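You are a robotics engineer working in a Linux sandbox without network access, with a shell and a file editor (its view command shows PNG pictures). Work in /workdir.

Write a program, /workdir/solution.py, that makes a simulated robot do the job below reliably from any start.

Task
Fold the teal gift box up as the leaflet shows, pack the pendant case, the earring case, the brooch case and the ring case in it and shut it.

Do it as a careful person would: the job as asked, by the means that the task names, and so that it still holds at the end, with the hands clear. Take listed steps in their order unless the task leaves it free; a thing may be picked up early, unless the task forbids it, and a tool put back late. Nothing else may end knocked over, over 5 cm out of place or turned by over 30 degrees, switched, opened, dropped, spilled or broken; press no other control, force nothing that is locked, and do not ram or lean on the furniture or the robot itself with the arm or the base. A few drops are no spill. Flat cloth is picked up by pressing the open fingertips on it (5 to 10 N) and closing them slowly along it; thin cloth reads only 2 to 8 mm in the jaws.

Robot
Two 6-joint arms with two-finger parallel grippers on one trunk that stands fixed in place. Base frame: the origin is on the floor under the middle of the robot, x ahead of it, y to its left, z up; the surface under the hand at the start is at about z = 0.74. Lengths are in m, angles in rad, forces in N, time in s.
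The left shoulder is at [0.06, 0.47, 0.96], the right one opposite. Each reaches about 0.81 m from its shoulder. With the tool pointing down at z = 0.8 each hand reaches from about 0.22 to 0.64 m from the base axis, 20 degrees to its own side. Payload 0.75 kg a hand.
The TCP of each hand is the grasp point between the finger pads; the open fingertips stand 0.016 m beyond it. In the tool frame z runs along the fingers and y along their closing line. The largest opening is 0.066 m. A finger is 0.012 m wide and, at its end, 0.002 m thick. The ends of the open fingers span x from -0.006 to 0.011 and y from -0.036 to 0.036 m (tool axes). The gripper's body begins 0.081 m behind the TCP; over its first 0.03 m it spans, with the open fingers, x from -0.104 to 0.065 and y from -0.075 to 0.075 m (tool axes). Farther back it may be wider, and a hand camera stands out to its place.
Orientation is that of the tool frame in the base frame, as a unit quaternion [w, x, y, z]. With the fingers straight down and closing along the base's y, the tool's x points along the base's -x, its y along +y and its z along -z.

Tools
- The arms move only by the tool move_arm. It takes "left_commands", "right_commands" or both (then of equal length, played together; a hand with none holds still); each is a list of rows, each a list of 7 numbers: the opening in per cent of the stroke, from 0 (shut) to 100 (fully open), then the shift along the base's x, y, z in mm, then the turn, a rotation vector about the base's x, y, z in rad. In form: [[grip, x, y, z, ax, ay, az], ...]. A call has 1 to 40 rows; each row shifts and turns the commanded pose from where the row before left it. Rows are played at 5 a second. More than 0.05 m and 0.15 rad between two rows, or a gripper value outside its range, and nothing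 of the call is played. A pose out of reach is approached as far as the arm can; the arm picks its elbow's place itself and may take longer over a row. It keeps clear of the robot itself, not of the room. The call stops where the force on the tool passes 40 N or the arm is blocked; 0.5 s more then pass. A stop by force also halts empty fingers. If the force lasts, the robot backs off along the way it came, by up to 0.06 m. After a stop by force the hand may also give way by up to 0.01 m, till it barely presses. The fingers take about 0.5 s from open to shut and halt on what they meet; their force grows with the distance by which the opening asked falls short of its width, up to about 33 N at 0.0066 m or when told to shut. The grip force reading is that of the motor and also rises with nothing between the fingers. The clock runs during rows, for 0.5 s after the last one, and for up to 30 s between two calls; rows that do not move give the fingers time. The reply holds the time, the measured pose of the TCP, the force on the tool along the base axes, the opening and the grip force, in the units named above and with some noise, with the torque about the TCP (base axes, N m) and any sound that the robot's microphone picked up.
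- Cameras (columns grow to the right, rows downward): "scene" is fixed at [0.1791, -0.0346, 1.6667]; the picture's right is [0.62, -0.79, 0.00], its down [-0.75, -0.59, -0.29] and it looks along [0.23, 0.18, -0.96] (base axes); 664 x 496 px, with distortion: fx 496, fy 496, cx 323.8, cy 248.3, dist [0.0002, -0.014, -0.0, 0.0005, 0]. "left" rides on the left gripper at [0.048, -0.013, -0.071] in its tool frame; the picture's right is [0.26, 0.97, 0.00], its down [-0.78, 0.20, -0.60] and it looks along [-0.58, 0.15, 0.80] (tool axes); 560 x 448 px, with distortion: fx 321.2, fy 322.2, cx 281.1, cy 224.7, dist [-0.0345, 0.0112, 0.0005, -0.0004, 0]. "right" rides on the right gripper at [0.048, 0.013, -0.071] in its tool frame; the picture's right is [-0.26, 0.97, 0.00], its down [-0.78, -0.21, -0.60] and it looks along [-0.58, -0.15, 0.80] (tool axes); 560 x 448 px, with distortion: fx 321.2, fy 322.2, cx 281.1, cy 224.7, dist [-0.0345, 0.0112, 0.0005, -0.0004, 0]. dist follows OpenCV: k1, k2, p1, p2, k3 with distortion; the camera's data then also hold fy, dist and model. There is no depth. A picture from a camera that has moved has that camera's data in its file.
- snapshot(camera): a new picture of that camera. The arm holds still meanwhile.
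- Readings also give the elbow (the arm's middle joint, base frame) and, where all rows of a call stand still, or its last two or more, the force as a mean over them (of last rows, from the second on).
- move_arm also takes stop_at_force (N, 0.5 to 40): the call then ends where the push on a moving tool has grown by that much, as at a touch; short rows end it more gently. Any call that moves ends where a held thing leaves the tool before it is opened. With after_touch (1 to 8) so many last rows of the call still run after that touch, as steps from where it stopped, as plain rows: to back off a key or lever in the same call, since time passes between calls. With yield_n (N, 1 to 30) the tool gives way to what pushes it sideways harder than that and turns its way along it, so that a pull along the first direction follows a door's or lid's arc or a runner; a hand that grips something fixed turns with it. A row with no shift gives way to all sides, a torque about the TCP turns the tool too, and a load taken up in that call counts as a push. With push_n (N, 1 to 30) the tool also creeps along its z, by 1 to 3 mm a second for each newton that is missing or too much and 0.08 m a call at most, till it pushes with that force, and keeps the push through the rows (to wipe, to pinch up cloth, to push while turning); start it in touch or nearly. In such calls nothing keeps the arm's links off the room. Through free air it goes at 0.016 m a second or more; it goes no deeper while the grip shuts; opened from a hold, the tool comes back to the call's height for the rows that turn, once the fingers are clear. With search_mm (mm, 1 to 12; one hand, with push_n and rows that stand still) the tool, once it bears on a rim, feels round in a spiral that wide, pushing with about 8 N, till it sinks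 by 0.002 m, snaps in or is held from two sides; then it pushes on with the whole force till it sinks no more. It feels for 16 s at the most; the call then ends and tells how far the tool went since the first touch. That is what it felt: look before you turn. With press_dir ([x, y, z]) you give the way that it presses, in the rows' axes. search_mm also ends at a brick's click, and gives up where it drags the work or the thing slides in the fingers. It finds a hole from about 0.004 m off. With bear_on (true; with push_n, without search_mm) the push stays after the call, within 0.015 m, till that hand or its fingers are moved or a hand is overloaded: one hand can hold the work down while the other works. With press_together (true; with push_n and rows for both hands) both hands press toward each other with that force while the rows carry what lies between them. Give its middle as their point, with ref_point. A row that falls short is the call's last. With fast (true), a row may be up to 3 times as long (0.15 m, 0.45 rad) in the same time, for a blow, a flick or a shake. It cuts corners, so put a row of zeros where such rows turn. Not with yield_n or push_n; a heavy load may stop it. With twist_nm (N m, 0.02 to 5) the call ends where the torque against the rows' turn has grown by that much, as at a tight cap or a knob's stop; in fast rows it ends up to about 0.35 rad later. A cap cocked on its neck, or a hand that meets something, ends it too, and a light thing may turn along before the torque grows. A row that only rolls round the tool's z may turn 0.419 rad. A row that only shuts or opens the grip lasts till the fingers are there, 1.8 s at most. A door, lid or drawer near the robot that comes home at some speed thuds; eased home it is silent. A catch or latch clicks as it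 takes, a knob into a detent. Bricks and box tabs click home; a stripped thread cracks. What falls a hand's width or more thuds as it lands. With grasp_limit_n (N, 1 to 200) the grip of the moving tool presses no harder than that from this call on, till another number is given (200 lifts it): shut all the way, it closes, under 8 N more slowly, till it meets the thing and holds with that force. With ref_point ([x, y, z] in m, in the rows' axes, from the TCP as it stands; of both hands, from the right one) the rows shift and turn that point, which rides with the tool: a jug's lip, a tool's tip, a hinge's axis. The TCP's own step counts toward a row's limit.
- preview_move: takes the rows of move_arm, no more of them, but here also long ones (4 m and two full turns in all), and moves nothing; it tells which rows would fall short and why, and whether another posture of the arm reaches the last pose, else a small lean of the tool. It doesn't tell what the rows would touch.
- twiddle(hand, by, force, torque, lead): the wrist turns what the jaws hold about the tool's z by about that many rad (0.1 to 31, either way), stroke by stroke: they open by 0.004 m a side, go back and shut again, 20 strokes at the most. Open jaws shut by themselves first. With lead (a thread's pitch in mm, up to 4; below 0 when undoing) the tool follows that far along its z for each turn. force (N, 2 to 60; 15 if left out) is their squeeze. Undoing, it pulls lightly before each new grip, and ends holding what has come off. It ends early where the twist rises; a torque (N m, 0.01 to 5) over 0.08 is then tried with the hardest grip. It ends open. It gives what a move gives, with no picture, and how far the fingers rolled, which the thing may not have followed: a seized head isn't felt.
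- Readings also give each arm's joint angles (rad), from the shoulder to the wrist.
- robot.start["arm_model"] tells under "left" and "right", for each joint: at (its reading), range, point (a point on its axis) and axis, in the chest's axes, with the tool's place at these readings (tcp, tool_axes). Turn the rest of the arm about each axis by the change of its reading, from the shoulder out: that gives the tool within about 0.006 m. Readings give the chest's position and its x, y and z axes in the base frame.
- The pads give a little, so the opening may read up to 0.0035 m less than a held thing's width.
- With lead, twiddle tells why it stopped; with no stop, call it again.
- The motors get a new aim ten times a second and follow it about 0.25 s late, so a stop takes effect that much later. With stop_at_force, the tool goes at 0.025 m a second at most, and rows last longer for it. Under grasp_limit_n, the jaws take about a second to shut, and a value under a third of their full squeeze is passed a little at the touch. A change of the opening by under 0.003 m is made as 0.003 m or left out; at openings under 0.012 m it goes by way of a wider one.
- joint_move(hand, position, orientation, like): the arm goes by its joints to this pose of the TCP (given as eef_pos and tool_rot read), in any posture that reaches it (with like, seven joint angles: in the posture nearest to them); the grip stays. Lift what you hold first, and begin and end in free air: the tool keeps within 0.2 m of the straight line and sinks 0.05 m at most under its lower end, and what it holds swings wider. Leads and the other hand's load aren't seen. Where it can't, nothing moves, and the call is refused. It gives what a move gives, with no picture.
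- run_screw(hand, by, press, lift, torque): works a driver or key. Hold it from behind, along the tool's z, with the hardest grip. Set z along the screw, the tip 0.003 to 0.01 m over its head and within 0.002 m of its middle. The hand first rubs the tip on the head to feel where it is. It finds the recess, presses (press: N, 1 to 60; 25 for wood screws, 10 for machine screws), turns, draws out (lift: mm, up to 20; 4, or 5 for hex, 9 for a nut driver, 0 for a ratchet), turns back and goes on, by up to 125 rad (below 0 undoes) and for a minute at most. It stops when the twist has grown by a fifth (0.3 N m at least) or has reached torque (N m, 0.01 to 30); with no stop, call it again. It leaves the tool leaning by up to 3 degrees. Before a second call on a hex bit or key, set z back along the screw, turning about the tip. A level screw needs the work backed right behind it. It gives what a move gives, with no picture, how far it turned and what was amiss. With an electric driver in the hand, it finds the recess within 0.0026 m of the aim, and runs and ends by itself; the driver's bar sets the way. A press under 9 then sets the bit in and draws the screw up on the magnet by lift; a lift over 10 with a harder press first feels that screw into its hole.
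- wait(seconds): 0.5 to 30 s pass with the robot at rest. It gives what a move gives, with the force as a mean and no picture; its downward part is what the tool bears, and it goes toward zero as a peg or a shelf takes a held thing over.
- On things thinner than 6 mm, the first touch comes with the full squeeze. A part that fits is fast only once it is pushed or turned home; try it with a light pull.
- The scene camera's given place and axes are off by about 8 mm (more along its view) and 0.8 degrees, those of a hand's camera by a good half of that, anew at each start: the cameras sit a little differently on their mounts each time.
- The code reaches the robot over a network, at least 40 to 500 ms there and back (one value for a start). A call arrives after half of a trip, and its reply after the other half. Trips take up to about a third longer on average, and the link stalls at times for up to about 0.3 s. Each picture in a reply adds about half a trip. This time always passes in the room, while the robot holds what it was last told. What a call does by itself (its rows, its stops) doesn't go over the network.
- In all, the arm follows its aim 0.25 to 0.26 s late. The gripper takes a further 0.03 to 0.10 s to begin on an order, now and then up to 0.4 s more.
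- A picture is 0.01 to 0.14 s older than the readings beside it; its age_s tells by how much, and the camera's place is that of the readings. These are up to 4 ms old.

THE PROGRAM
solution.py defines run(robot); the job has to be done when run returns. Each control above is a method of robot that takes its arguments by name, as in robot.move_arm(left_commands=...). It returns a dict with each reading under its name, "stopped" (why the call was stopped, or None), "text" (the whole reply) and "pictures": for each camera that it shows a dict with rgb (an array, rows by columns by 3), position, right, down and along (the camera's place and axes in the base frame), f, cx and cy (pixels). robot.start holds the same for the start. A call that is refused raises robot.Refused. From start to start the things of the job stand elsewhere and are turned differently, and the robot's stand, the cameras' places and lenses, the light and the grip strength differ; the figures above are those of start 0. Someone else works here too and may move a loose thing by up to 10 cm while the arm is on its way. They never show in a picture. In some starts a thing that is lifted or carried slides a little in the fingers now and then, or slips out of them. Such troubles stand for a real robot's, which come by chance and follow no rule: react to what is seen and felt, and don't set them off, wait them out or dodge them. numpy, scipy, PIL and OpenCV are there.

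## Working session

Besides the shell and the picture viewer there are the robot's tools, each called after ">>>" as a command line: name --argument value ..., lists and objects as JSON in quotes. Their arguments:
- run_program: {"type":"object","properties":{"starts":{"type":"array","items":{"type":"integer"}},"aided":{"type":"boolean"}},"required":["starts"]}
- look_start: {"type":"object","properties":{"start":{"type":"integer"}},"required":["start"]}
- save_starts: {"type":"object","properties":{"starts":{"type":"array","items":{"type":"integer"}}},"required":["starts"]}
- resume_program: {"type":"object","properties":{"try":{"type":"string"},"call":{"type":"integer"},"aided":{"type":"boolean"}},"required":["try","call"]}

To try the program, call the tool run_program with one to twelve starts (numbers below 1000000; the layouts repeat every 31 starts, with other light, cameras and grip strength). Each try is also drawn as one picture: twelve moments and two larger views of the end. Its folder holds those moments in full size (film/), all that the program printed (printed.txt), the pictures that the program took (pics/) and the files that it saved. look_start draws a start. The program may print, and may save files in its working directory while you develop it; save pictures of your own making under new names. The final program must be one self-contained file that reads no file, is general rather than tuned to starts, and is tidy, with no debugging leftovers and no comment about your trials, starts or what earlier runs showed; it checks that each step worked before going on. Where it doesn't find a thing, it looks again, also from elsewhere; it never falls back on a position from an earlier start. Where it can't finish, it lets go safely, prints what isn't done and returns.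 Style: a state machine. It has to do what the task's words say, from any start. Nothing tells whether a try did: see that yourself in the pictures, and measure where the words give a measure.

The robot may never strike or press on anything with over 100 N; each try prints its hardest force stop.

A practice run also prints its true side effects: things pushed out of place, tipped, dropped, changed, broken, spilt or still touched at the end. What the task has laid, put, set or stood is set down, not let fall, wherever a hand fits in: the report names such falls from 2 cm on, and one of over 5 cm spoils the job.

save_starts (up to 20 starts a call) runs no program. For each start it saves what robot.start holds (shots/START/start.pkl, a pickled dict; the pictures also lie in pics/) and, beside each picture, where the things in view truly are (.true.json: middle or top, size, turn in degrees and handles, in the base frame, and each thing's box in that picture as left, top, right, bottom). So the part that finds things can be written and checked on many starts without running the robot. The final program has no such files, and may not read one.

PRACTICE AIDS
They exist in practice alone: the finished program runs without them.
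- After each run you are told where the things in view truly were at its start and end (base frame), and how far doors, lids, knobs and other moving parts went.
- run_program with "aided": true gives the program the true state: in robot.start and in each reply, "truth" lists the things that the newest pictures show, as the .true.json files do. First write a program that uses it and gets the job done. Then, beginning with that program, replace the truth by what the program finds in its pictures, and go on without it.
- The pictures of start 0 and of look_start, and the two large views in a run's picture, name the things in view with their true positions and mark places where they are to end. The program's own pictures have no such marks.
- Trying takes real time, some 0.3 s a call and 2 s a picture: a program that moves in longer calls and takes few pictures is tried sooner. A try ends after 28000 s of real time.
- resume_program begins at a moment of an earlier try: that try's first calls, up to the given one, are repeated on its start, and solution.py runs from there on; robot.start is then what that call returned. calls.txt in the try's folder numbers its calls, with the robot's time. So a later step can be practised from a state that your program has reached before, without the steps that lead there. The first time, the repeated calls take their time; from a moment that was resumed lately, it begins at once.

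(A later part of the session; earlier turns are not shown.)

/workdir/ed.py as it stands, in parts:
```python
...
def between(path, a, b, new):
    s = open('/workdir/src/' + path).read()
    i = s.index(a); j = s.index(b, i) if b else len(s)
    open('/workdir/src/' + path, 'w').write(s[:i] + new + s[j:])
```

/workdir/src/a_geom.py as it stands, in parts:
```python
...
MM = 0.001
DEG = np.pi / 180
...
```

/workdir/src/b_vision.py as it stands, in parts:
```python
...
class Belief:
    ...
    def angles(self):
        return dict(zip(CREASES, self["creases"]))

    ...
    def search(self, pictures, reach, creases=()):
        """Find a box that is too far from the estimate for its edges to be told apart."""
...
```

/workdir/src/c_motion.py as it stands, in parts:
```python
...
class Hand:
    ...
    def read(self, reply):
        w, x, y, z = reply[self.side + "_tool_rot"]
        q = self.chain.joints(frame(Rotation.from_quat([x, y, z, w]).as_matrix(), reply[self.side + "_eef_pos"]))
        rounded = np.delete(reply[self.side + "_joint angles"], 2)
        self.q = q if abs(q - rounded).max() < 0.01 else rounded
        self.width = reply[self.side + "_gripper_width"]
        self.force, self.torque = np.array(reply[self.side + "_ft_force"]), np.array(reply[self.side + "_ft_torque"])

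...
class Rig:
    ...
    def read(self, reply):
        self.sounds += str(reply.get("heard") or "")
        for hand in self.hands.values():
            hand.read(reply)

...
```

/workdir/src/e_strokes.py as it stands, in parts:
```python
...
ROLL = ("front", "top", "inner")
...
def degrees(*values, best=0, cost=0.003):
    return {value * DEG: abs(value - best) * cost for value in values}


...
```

```bash
cd /workdir; W=150 ./L 692 712 084_start77 | sed -E 's/ T [0-9]+ [-0-9]+ 74[0-9]//; s/Lw.*//' | grep -v END; for s in 74 75 76 65; do echo == $s; sed -n '/PLAN.*shut the lid/,$p' runs/084_start$s/log.txt | grep -E "PLAN|both| f +[lr] |look" | sed -E 's/ +/ /g; s/Lw.*//; s/T [0-9]+ [-0-9]+ 74[0-9]//' | cut -c1-130 | tail -16 | head -14; done
```

```text
692 look r ok 39/39 0.95 B 341 -44 y-29.2 | y-29 t0 bk 91 lid 62 flap 68 
693 f r [ 0 -72 80] miss [ 0.2 -2.4 1.7] F [-2 -5 1] w 0.0 | y-29 t0 bk 91 lid 62 flap 68 
697 both r [ 0 -66 73] miss [ 0.2 -1.3 -1.7] F [-1 -7 0] w 0.0 | y-29 t0 bk 91 lid 62 flap 78 
698 both r [ 0 -63 70] miss [-0.5 -0.2 -0.7] F [-1 -5 3] w 0.0 | y-29 t0 bk 91 lid 62 flap 83 
699 both r [ 0 -60 69] miss [0.3 1.2 1.3] F [-1 -5 3] w 0.0 | y-29 t0 bk 91 lid 61 flap 89 
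700 both r [ 0 -57 66] miss [0.2 2. 1. ] F [-2 -6 3] w 0.0 | y-29 t0 bk 91 lid 61 flap 93 
701 both r [ 0 -54 66] miss [-0.1 2.2 2.6] F [ 0 -7 2] w 0.0 | y-29 t0 bk 90 lid 61 flap 99 
702 both r [ 0 -51 64] miss [0.1 2.7 2.9] F [-1 -6 3] w 0.0 | y-29 t0 bk 90 lid 61 flap 105 
703 both r [ 0 -54 48] miss [0. 1.8 0.4] F [1 0 3] w 0.0 | y-28 t0 bk 91 lid 65 flap 103 
704 both r [ 1 -58 42] miss [ 0.7 -2.4 -6. ] F [ 2 -1 -1] w 0.0 | y-28 t0 bk 91 lid 68 flap 103 
705 both r [ 1 -71 46] miss [ 1.1 -1.5 -4.8] F [ 2 3 -6] w 0.0 | y-29 t0 bk 84 lid 77 flap 75 
706 f r [ 0 -107 82] miss [-0.3 -1.4 -0.9] F [ 1 4 -3] w 0.0 | y-30 t0 bk 86 lid 87 flap 47 
712 look l ok 63/91 0.88 B 303 -51 y-16.2 lid 45 bk 83 flap 87 ['lid 51(10,20) bk 93(43,0) flap 0(3,42)', 'lid 42(2,10) bk 90(16,0) flap 0(0,0)', 'lid
712 PLAN 0s shut the lid left 0.15 [0.0, 0.489, -0.262, 1.0] [([-1, -62, 54], [0.0, 0.803, 0.262, 1.0])] 
== 74
689 both r [ -3 -51 73] miss [-2.7 1.4 5.7] F [-1 -9 4] w 0.0 |  y-45 t0 bk 89 lid 66 flap 107 
690 both r [ -1 -54 52] miss [-1.2 1.3 3.7] F [ 0 -1 2] w 0.0 |  y-45 t1 bk 91 lid 72 flap 116 
691 both r [ -1 -57 47] miss [-1. -1.8 -1.5] F [-1 -3 0] w 0.0 |  y-44 t0 bk 90 lid 81 flap 116 
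692 both r [ -2 -69 51] miss [-2. 0.1 0.3] F [-1 4 -4] w 0.0 |  y-44 t0 bk 87 lid 92 flap 87 
693 f r [ 0 -104 84] miss [0.2 1.5 0.5] F [ 0 3 -4] w 0.0 |  y-44 t0 bk 87 lid 92 flap 87 
699 look l ok 159/170 0.95 B 323 7 y-44.0 lid 96 bk 88 flap 87 ['lid 90(0,0) bk 90(39,0) flap 54(0,0)'] |  y-44 t0 bk 87 lid 96 fl
702 look r ok 159/166 0.92 B 323 7 y-44.0 lid 98 bk 88 flap 87 ['lid 96(0,0) bk 90(26,0) flap 72(0,0)'] |  y-44 t0 bk 87 lid 96 fl
704 look l ok 109/125 0.89 B 323 7 y-44.0 lid 98 bk 91 flap 87 ['lid 90(0,0) bk 90(23,0) flap 36(0,0)'] |  y-44 t0 bk 87 lid 96 fl
707 look r ok 122/129 0.94 B 323 7 y-44.0 lid 98 bk 89 flap 87 ['lid 90(0,0) bk 90(34,0) flap 72(0,0)'] |  y-44 t0 bk 87 lid 96 fl
709 look s ok 37/37 0.86 B 323 7 y-44.0 lid 98 bk 89 flap 21 ['lid 98(0,0) bk 89(1,0) flap 21(1,1)'] |  y-44 t0 bk 87 lid 96? flap
717 look s ok 34/34 0.86 B 322 6 y-43.8 |  y-44 t0 bk 87 lid 96? flap 84 
719 look l FAIL 172/177 0.92 B 322 6 y-43.8 lid 98 bk 89 flap 21 ['lid 90(0,0) bk 90(41,0) flap 54(0,14)', 'lid 90(0,0) bk 90(43,0
722 look r ok 155/164 0.93 B 323 7 y-43.9 lid 99 bk 88 flap 72 ['lid 90(0,0) bk 90(33,0) flap 72(0,10)'] |  y-44 t0 bk 87 lid 96 f
724 look l ok 104/123 0.90 B 323 7 y-43.9 lid 99 bk 88 flap 72 ['lid 99(0,0) bk 81(0,0) flap 72(0,0)'] |  y-44 t0 bk 87 lid 96 fla
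== 75
655 f r [ 0 -64 109] miss [-0.2 -2.2 0.8] F [ 0 -4 1] w 0.0 |  y-38 t0 bk 91 lid 59 flap 44 
659 both r [ -1 -61 100] miss [-1.2 -0.9 -2. ] F [ 0 -4 2] w 0.0 |  y-38 t0 bk 91 lid 60 flap 49 
660 both r [ -1 -60 95] miss [-1.1 -0.7 -1.2] F [ 0 -5 3] w 0.0 |  y-38 t0 bk 91 lid 61 flap 59 
661 both r [ -2 -59 90] miss [-1.5 -0.9 -1.8] F [ 0 -6 4] w 0.0 |  y-38 t0 bk 90 lid 64 flap 63 
662 both r [ -1 -56 86] miss [-1.3 -0.2 -1.4] F [-1 -5 3] w 0.0 |  y-37 t0 bk 89 lid 66 flap 64 
663 both r [ -1 -53 83] miss [-1.3 0. 0.1] F [-1 -7 4] w 0.0 |  y-37 t0 bk 88 lid 66 flap 78 
664 both r [ -1 -49 81] miss [-1. 0.2 1. ] F [ 0 -7 3] w 0.0 |  y-37 t0 bk 88 lid 66 flap 93 
665 both r [ 1 -53 48] miss [0.5 0.8 0.3] F [ 0 -4 3] w 0.0 |  y-38 t1 bk 88 lid 83 flap 92 
666 both r [ 1 -54 47] miss [ 0.9 0.1 -1.4] F [ 0 -1 1] w 0.0 |  y-38 t0 bk 88 lid 89 flap 90 
667 both r [ 0 -68 51] miss [ 0.3 -0.5 0.4] F [ 0 5 -4] w 0.0 |  y-38 t0 bk 87 lid 93 flap 86 
668 f r [ 0 -104 83] miss [-0.4 -0.8 0.1] F [-2 6 -4] w 0.0 |  y-38 t0 bk 87 lid 94 flap 86 
674 look l ok 145/149 0.90 B 329 41 y-38.2 lid 97 bk 90 flap 87 ['lid 99(1,0) bk 93(12,0) flap 54(0,0)'] |  y-38 t0 bk 87 lid 96 f
677 look r ok 151/178 0.92 B 329 41 y-38.2 lid 98 bk 89 flap 87 ['lid 87(0,0) bk 93(14,0) flap 72(0,0)'] |  y-38 t0 bk 87? lid 96 
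679 look l ok 93/109 0.93 B 329 41 y-38.2 lid 98 bk 88 flap 87 ['lid 90(0,0) bk 90(30,0) flap 36(0,0)'] |  y-38 t0 bk 87 lid 96 fl
== 76
633 f r [ 3 -69 79] miss [ 2.8 -0.4 -3.4] F [-1 -4 2] w 0.0 |  y-42 t0 bk 91 lid 66 flap 67 
637 both r [ 0 -67 76] miss [ 0.4 -2.3 -2.5] F [ 0 -6 3] w 0.0 |  y-42 t0 bk 90 lid 68 flap 70 
638 both r [ 0 -65 72] miss [ 0.3 -2. -2.6] F [ 0 -5 4] w 0.0 |  y-42 t0 bk 90 lid 68 flap 78 
639 both r [ 0 -62 69] miss [ 0.3 -1.4 -2.5] F [ 0 -7 5] w 0.0 |  y-42 t0 bk 90 lid 66 flap 92 
640 both r [ 1 -59 67] miss [ 1.3 -0.6 -1.4] F [ 0 -6 4] w 0.0 |  y-42 t0 bk 90 lid 66 flap 100 
641 both r [ 2 -55 66] miss [1.8 0.6 0.2] F [ 0 -6 3] w 0.0 |  y-41 t0 bk 90 lid 66 flap 110 
642 both r [ 2 -51 66] miss [2. 1.9 1.6] F [ 0 -8 3] w 0.0 |  y-41 t0 bk 90 lid 65 flap 118 
643 both r [ 3 -53 49] miss [2.9 2.4 0.9] F [ 0 -3 4] w 0.0 |  y-41 t0 bk 91 lid 71 flap 119 
644 both r [ 5 -55 44] miss [ 4.6 1.1 -4.4] F [ 3 -5 0] w 0.0 |  y-41 t0 bk 91 lid 75 flap 120 
645 both r [ 1 -68 51] miss [1.1 1.4 0. ] F [ 0 4 -5] w 0.0 |  y-41 t0 bk 86 lid 88 flap 90 
646 f r [ 2 -104 83] miss [ 1.6 1.3 -0.5] F [ 1 4 -4] w 0.0 |  y-41 t0 bk 86 lid 88 flap 90 
652 look l ok 177/203 0.90 B 315 -16 y-41.3 lid 95 bk 89 flap 87 ['lid 93(3,0) bk 96(35,6) flap 27(10,14)', 'lid 90(0,0) bk 90(57,
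655 look r ok 165/171 0.91 B 315 -16 y-41.3 lid 98 bk 87 flap 87 ['lid 99(0,0) bk 89(18,0) flap 87(0,0)'] |  y-41 t0 bk 87? lid 94
657 look l ok 91/123 0.91 B 315 -16 y-41.3 lid 98 bk 94 flap 87 ['lid 90(0,0) bk 93(19,0) flap 36(0,0)'] |  y-41 t0 bk 87 lid 94 f
== 65
752 PLAN 0s shut the lid left 0.25 [0.0, 0.489, 0.262, 1.0] [([-3, -64, 54], [0.0, 0.803, 0.0, 1.0])] 
754 look r ok 89/91 0.99 B 309 42 y-10.2 |  y-10 t0 bk 30 lid -0? flap 59 
763 f r [ -6 -92 78] miss [1.1 0. 0.1] F [ 2 3 -3] w 0.0 |  y-10 t0 bk 91 lid 52 flap 59 
765 look r ok 21/21 0.97 B 309 39 y-10.2 |  y-10 t0 bk 91 lid 61 flap 59 
766 f r [ 0 -64 95] miss [-0.1 0. 0.9] F [-1 -4 1] w 0.0 |  y-10 t0 bk 91 lid 61 flap 59 
770 both r [ 1 -61 88] miss [ 1.2 -0.6 -0.7] F [-2 -4 3] w 0.0 |  y-10 t0 bk 91 lid 62 flap 66 
771 both r [ 1 -60 84] miss [ 1.2 -1.1 -0.8] F [-1 -6 4] w 0.0 |  y-10 t0 bk 91 lid 63 flap 76 
772 both r [ 1 -57 80] miss [ 0.7 -0.5 0.1] F [-1 -5 3] w 0.0 |  y-10 t0 bk 86 lid 69 flap 76 
773 both r [ 0 -55 79] miss [ 0.5 -0.2 1.7] F [ 0 -6 3] w 0.0 |  y-10 t0 bk 85 lid 69 flap 85 
774 both r [ -1 -51 76] miss [-0.9 0.2 1.8] F [ 0 -7 4] w 0.0 |  y-10 t0 bk 85 lid 65 flap 98 
775 both r [ -2 -47 76] miss [-2. 1.2 3.4] F [-1 -8 3] w 0.0 |  y-10 t0 bk 85 lid 65 flap 108 
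776 both r [ -2 -49 49] miss [-1.8 2.6 1.4] F [-1 -2 2] w 0.0 |  y-11 t0 bk 91 lid 68 flap 114 
777 both r [ -3 -53 42] miss [-2.5 -0.9 -5.6] F [ 1 -1 -1] w 0.0 |  y-11 t0 bk 90 lid 78 flap 119 
778 both r [ 0 -66 51] miss [0.5 0.3 0. ] F [ 3 3 -3] w 0.0 |  y-11 t0 bk 86 lid 84 flap 90 
```

```bash
cd /workdir; python3 - <<'E'
import ed
ed.between('e_strokes.py','    stages = np.array([[angles[name] / DEG for name in ROLL] + [24, 1','    rows = [row for a, b, count','''    stages = np.array([[angles[name] / DEG for name in ROLL] + [20, 1, 0.45, 0], (76, 19, max(70, inner + 8), 21, 5, 1, 17),
                       (80, 22, max(78, inner + 12), 23, 8, 1, 10), (88, 22, max(80, inner + 14), 26, 8, 1, 0),
                       (88, 22, 115, 30, 9, 0.75, 0), (88, 55, 122, 32, 9, 0, 0)]) * (DEG, DEG, DEG, MM, 1, lean, MM)
''')
E
cat ed.py; sed -n '/^def roll_keys/,/^def wall_keys/p' src/e_strokes.py; cat x1.py; cat mk.sh; ls runs/084_start64/ck_*; ls runs/084_start68/ck_* runs/084_start71/ck_*| tr '\n' ' '
```

```text
def rep(path, old, new, count=1):
    s = open('/workdir/src/' + path).read()
    assert old in s, (path, old)
    assert count != 1 or s.count(old) == 1, ('multiple', path, old)
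    open('/workdir/src/' + path, 'w').write(s.replace(old, new))
def between(path, a, b, new):
    s = open('/workdir/src/' + path).read()
    i = s.index(a); j = s.index(b, i) if b else len(s)
    open('/workdir/src/' + path, 'w').write(s[:i] + new + s[j:])
def roll_keys(u, lean, pitch, flip, angles):
    """The inner finger stands the front up, folds the inner wall down and draws it and the top in over the ears.

    The outer finger stays well off till it is below the wall top, and backs the front from then on.
    """
    base, keys, inner = fold_frame("front", angles), [], angles["inner"] / DEG
    # The three creases; the fingertip's distance from the last, its force and its share of the lean; the spare opening.
    stages = np.array([[angles[name] / DEG for name in ROLL] + [20, 1, 0.45, 0], (76, 19, max(70, inner + 8), 21, 5, 1, 17),
                       (80, 22, max(78, inner + 12), 23, 8, 1, 10), (88, 22, max(80, inner + 14), 26, 8, 1, 0),
                       (88, 22, 115, 30, 9, 0.75, 0), (88, 55, 122, 32, 9, 0, 0)]) * (DEG, DEG, DEG, MM, 1, lean, MM)
    rows = [row for a, b, count in zip(stages, stages[1:], (4, 2, 2, 5, 4)) for row in np.linspace(a, b, count + 1)[:-1]]
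    for i, (*bends, reach, force, tilt, spare) in enumerate(rows + [stages[-1]]):
        state = {**angles, **dict(zip(ROLL, bends))}
        hinge, angle = last_hinge(ROLL, state)
        wall = edge_at(0.025, stages[-1, 0], 0)[0]
        width = (wall - (hinge + edge_at(reach, angle, 0))[0]) / np.cos(tilt) + spare if i >= 4 else 0.048
        push = force * radial(min(angle, np.pi) + SQUARE)
        pose = behind(hinge, angle, LENGTH["inner"], LENGTH["inner"] - reach, u, width, INNER, tilt, pitch, flip)
        keys.append(Key(base @ pose, width, base[:3, :3] @ push, state))
    return coming_to(keys, 14 * MM * base[:3, 0])


def wall_keys(wall, u, pitch, flip, angles):
Job.SETBACKS=4; Job.TRIES=3
RESUME='/workdir/runs/081_start38/ck_491.pkl'
SPLIT=('ease','raise the back')
#!/bin/bash
cd /workdir; cat src/[a-z]_*.py dev.py "$@" > solution.py; python3 -m py_compile solution.py
runs/084_start64/ck_116.pkl
runs/084_start64/ck_134.pkl
runs/084_start64/ck_152.pkl
runs/084_start64/ck_171.pkl
runs/084_start64/ck_182.pkl
runs/084_start64/ck_201.pkl
runs/084_start64/ck_225.pkl
runs/084_start64/ck_244.pkl
runs/084_start64/ck_255.pkl
runs/084_start64/ck_266.pkl
runs/084_start64/ck_277.pkl
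runs/084_start64/ck_29.pkl
runs/084_start64/ck_329.pkl
runs/084_start64/ck_340.pkl
runs/084_start64/ck_396.pkl
runs/084_start64/ck_406.pkl
runs/084_start64/ck_459.pkl
runs/084_start64/ck_470.pkl
runs/084_start64/ck_49.pkl
runs/084_start64/ck_510.pkl
runs/084_start64/ck_530.pkl
runs/084_start64/ck_541.pkl
runs/084_start64/ck_588.pkl
runs/084_start64/ck_599.pkl
runs/084_start64/ck_621.pkl
runs/084_start64/ck_642.pkl
runs/084_start64/ck_661.pkl
runs/084_start64/ck_672.pkl
runs/084_start64/ck_68.pkl
runs/084_start64/ck_694.pkl
runs/084_start64/ck_705.pkl
runs/084_start64/ck_728.pkl
runs/084_start64/ck_750.pkl
runs/084_start64/ck_773.pkl
runs/084_start64/ck_79.pkl
runs/084_start64/ck_794.pkl
runs/084_start64/ck_817.pkl
runs/084_start64/ck_96.pkl
runs/084_start68/ck_102.pkl runs/084_start68/ck_127.pkl runs/084_start68/ck_138.pkl runs/084_start68/ck_156.pkl runs/084_start68/ck_167.pkl runs/084_start68/ck_186.pkl runs/084_start68/ck_205.pkl runs/084_start68/ck_229.pkl runs/084_start68/ck_256.pkl runs/084_start68/ck_268.pkl runs/084_start68/ck_27.pkl runs/084_start68/ck_279.pkl runs/084_start68/ck_354.pkl runs/084_start68/ck_368.pkl runs/084_start68/ck_378.pkl runs/084_start68/ck_421.pkl runs/084_start68/ck_432.pkl runs/084_start68/ck_455.pkl runs/084_start68/ck_46.pkl runs/084_start68/ck_464.pkl runs/084_start68/ck_475.pkl runs/084_start68/ck_486.pkl runs/084_start68/ck_537.pkl runs/084_start68/ck_549.pkl runs/084_start68/ck_570.pkl runs/084_start68/ck_591.pkl runs/084_start68/ck_610.pkl runs/084_start68/ck_63.pkl runs/084_start68/ck_630.pkl runs/084_start68/ck_656.pkl runs/084_start68/ck_675.pkl runs/084_start68/ck_686.pkl runs/084_start68/ck_706.pkl runs/084_start68/ck_730.pkl runs/084_start68/ck_754.pkl runs/084_start68/ck_777.pkl runs/084_start68/ck_799.pkl runs/084_start68/ck_822.pkl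 runs/084_start68/ck_83.pkl runs/084_start71/ck_118.pkl runs/084_start71/ck_138.pkl runs/084_start71/ck_156.pkl runs/084_start71/ck_174.pkl runs/084_start71/ck_185.pkl runs/084_start71/ck_203.pkl runs/084_start71/ck_214.pkl runs/084_start71/ck_234.pkl runs/084_start71/ck_259.pkl runs/084_start71/ck_286.pkl runs/084_start71/ck_297.pkl runs/084_start71/ck_30.pkl runs/084_start71/ck_308.pkl runs/084_start71/ck_350.pkl runs/084_start71/ck_415.pkl runs/084_start71/ck_437.pkl runs/084_start71/ck_457.pkl runs/084_start71/ck_476.pkl runs/084_start71/ck_487.pkl runs/084_start71/ck_50.pkl runs/084_start71/ck_506.pkl runs/084_start71/ck_525.pkl runs/084_start71/ck_544.pkl runs/084_start71/ck_555.pkl runs/084_start71/ck_580.pkl runs/084_start71/ck_615.pkl runs/084_start71/ck_650.pkl runs/084_start71/ck_685.pkl runs/084_start71/ck_69.pkl runs/084_start71/ck_720.pkl runs/084_start71/ck_755.pkl runs/084_start71/ck_790.pkl runs/084_start71/ck_825.pkl runs/084_start71/ck_860.pkl runs/084_start71/ck_88.pkl runs/084_start71/ck_99.pkl 
```

```bash
cd /workdir; cat > t78.py <<'E'
import re,glob,sys
import numpy as np
for d in sorted(glob.glob('runs/08[0-9]_*')):
    try: L=open(d+'/log.txt').read().split('\n')
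    except: continue
    for i,l in enumerate(L):
        if ' f [66, 90' in l:
            m=re.search(r'miss \[(.*?)\] F \[(.*?)\].*bk (\S+) lid (\S+) flap (\S+)',l)
            if not m: continue
            miss=[float(x) for x in m[1].split()]
            nxt=[x for x in L[i+1:i+5] if ' f ' in x][:1]
            p=[float(x) for x in re.search(r'[lr] \[(.*?)\] miss',nxt[0])[1].split()] if nxt else [0,0,0]
            look=re.search(r'look \w (\S+ \S+)',L[i+1])
            bk,lid,fl=[float(x.strip('?')) for x in m.groups()[2:]]
            t=np.radians(bk+lid); end=np.array([66.6+40.2*np.cos(np.radians(bk))+123.3*np.cos(t),41.7+123.3*np.sin(t)]); w=np.array([np.cos(t+np.radians(fl)),np.sin(t+np.radians(fl))])
            over=31.5-(np.array(p[1:])-end)@w
            est=66-np.degrees((miss[2]*np.cos(np.radians(24))+miss[1]*np.sin(np.radians(24)))/60)
            B=[re.search(r'lid (\d+)\?? flap (\d+)',x).groups() for x in L[i+1:i+22] if ' both ' in x]
            print(d[5:].replace('_start','/'),l.split()[0],'true %.0f(bk %.0f) fl %.0f'%(bk+lid-90,bk,fl),'hand %.1f'%est,look and look[1],'overlap %.0f'%over,' '.join('/'.join(b) for b in B[-4:]))
E
python3 t78.py
```

```text
080/11 716 true 69(bk 91) fl 66 hand 68.3 ok 20/20 overlap 18 72/112 78/117 79/123 91/88
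080/16 825 true 69(bk 91) fl 60 hand 68.9 ok 33/33 overlap 15 77/112 80/118 81/114 91/88
080/19 729 true 65(bk 91) fl 63 hand 65.9 ok 31/44 overlap 8 64/111 69/116 78/117 85/90
080/20 776 true 61(bk 91) fl 49 hand 63.9 ok 37/43 overlap 9 65/109 74/112 85/106 88/89
080/25 688 true 65(bk 91) fl 58 hand 65.4 ok 28/28 overlap 8 68/111 71/116 78/117 90/89
080/27 687 true 65(bk 91) fl 62 hand 65.9 ok 33/33 overlap 3 69/113 70/107 79/111 88/89
080/29 860 true 66(bk 91) fl 68 hand 67.0 ok 60/60 overlap 11 65/116 68/108 76/111 84/90
081/10 617 true 67(bk 91) fl 69 hand 67.2 ok 53/73 overlap 13 67/120 71/115 76/113 90/88
081/11 664 true 67(bk 91) fl 70 hand 66.3 ok 20/20 overlap 15 67/116 70/122 75/128 90/88
081/16 708 true 66(bk 91) fl 63 hand 66.7 FAIL 18/18 overlap 11 71/113 73/121 76/126 89/89
081/18 705 true 69(bk 91) fl 57 hand 69.3 ok 26/26 overlap 12 80/83 81/113 82/120 89/89
081/20 652 true 67(bk 91) fl 68 hand 67.1 FAIL 18/27 overlap 12 71/124 70/123 76/126 90/88
081/22 702 true 63(bk 91) fl 64 hand 63.9 ok 52/52 overlap 12 61/122 75/117 77/114 91/88
081/23 674 true 63(bk 91) fl 78 hand 63.4 ok 31/33 overlap 11 60/124 70/123 74/122 85/90
081/29 721 true 63(bk 91) fl 61 hand 63.7 ok 39/44 overlap 12 60/121 70/123 75/120 84/90
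081/30 712 true 66(bk 91) fl 58 hand 65.9 ok 23/23 overlap 9 74/105 76/113 80/120 88/89
081/32 671 true 67(bk 91) fl 67 hand 67.4 ok 59/61 overlap 11 64/122 69/121 77/120 84/90
081/38 662 true 66(bk 91) fl 86 hand 65.9 ok 42/42 overlap 8 66/125 68/122 76/127 89/89
081/38 709 true 64(bk 91) fl 86 hand 63.0 ok 30/49 overlap 2 62/122 68/122 77/120 82/90
081/38 746 true 68(bk 84) fl 86 hand 67.2 ok 46/46 overlap 9 73/112 75/119 79/122 87/90
081/38 783 true 64(bk 83) fl 86 hand 66.4 ok 21/21 overlap 7 70/105 75/105 83/111 90/88
083/38 713 true 67(bk 91) fl 69 hand 66.2 ok 63/64 overlap 12 66/128 68/126 74/120 83/93
083/38 748 true 62(bk 88) fl 84 hand 62.9 ok 56/58 overlap 11 64/121 76/115 82/111 95/84
084/62 863 true 65(bk 91) fl 59 hand 65.4 ok 23/24 overlap 11 66/113 72/116 78/119 88/89
084/65 764 true 62(bk 91) fl 59 hand 61.4 ok 21/21 overlap 11 65/108 68/114 78/119 84/90
084/67 691 true 67(bk 91) fl 58 hand 66.0 ok 20/20 overlap 13 71/112 74/117 78/120 89/89
084/70 690 true 67(bk 91) fl 62 hand 68.0 ok 20/20 overlap 14 72/113 72/113 74/122 91/88
084/74 679 true 65(bk 91) fl 52 hand 65.6 ok 54/59 overlap 12 66/107 72/116 81/116 92/87
084/75 653 true 59(bk 91) fl 44 hand 65.2 ok 51/52 overlap 9 66/93 83/92 89/90 93/86
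084/76 631 true 67(bk 91) fl 67 hand 67.7 ok 45/45 overlap 9 65/118 71/119 75/120 88/90
084/77 691 true 63(bk 91) fl 68 hand 63.2 ok 39/39 overlap -1 61/105 65/103 68/103 77/75
084/77 727 true 63(bk 83) fl 41 hand 63.0 ok 24/38 overlap -1 65/94 72/97 67/102 78/59
084/77 784 true 62(bk 90) fl 46 hand 60.9 ok 22/22 overlap 1 80/82 86/49 87/44 88/42
084/77 828 true 62(bk 83) fl 43 hand 61.1 FAIL 8/8 overlap -1 80/113 83/108 83/107 84/90
```

View /workdir/runs/084_start77/o692.jpg

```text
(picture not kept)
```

```bash
cd /workdir; for s in 66 62 65 70 74; do grep -B3 "TROUBLE the box is not" runs/084_start$s/log.txt | grep look | cut -c1-70 | tr '\n' ';' | sed -E 's/ +/ /g' | cut -c1-500; echo; done; python3 - <<'E'
import cv2,re,numpy as np
ims=[]
for s in (66,62,65,70,74):
    L=open(f'/workdir/runs/084_start{s}/log.txt').read().split('\n')
    k=0
    for i,l in enumerate(L):
        if 'TROUBLE the box is not' in l and k<(2 if s==66 else 1):
            c=[x for x in L[i-8:i] if ' look ' in x and ' look s' not in x]
            if c:
                n=int(c[-1].split()[0]); im=cv2.imread(f'/workdir/runs/084_start{s}/o{n:03d}.jpg'); im=cv2.resize(im,(420,336)); cv2.putText(im,f'{s}/{n}',(5,20),0,0.7,(255,255,255),2); ims.append(im); k+=1
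while len(ims)<6: ims.append(ims[0]*0)
cv2.imwrite('/workdir/v1.png',np.vstack([np.hstack(ims[:3]),np.hstack(ims[3:6])]))
E
```

```text
393 look l FAIL 61/102 0.98 B 367 200 y-47.7 | T 360 200 741 y-48 t;394 look s FAIL 0/0 0.00 B 367 200 y-47.7 | T 360 200 741 y-48 t0 R;475 look l FAIL 76/131 0.99 B 315 320 y-176.4 | T 311 321 742 y-177;476 look s FAIL 0/0 0.00 B 315 320 y-176.4 | T 311 321 742 y-177 t0;611 look l FAIL 0/14 1.00 B 303 159 y-56.0 | T 299 158 741 y-56 t0 ;612 look s FAIL 0/0 0.00 B 303 159 y-56.0 | T 299 158 741 y-56 t0 ;638 look l FAIL 0/11 1.00 B 304 159 y-55.9 | T 299 158 741 y-56 t0 ;639 look s FAIL 0/0 0.00 

581 look l FAIL 6/17 1.00 B 316 192 y277.0 | T 314 189 741 y-83 t0 ;582 look s FAIL 0/0 0.00 B 316 192 y277.0 | T 314 189 741 y-83 t0 ;611 look l FAIL 35/68 0.99 B 317 192 y276.7 | T 314 189 741 y-83 t0;612 look s FAIL 0/0 0.00 B 317 192 y276.7 | T 314 189 741 y-83 t0 ;

577 look r FAIL 16/16 0.99 B 314 322 y-153.0 | T 319 322 742 y-153 ;578 look s FAIL 90/153 0.98 B 314 322 y-153.0 | T 319 322 742 y-153;

361 look l FAIL 83/162 0.99 B 371 83 y-39.6 | T 368 84 741 y-40 t0 ;362 look s FAIL 0/5 1.00 B 371 83 y-39.6 | T 368 84 741 y-40 t0 Lw ;496 look l FAIL 34/58 0.99 B 337 -0 y9.0 | T 334 0 742 y9 t0 Lw 21?;497 look s FAIL 9/18 0.67 B 337 -0 y9.0 | T 334 0 742 y9 t0 Lw 21? ;

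339 look l FAIL 91/173 0.98 B 401 135 y-39.1 | T 402 134 742 y-39 t;340 look s FAIL 0/0 0.00 B 401 135 y-39.1 | T 402 134 742 y-39 t0 L;
```

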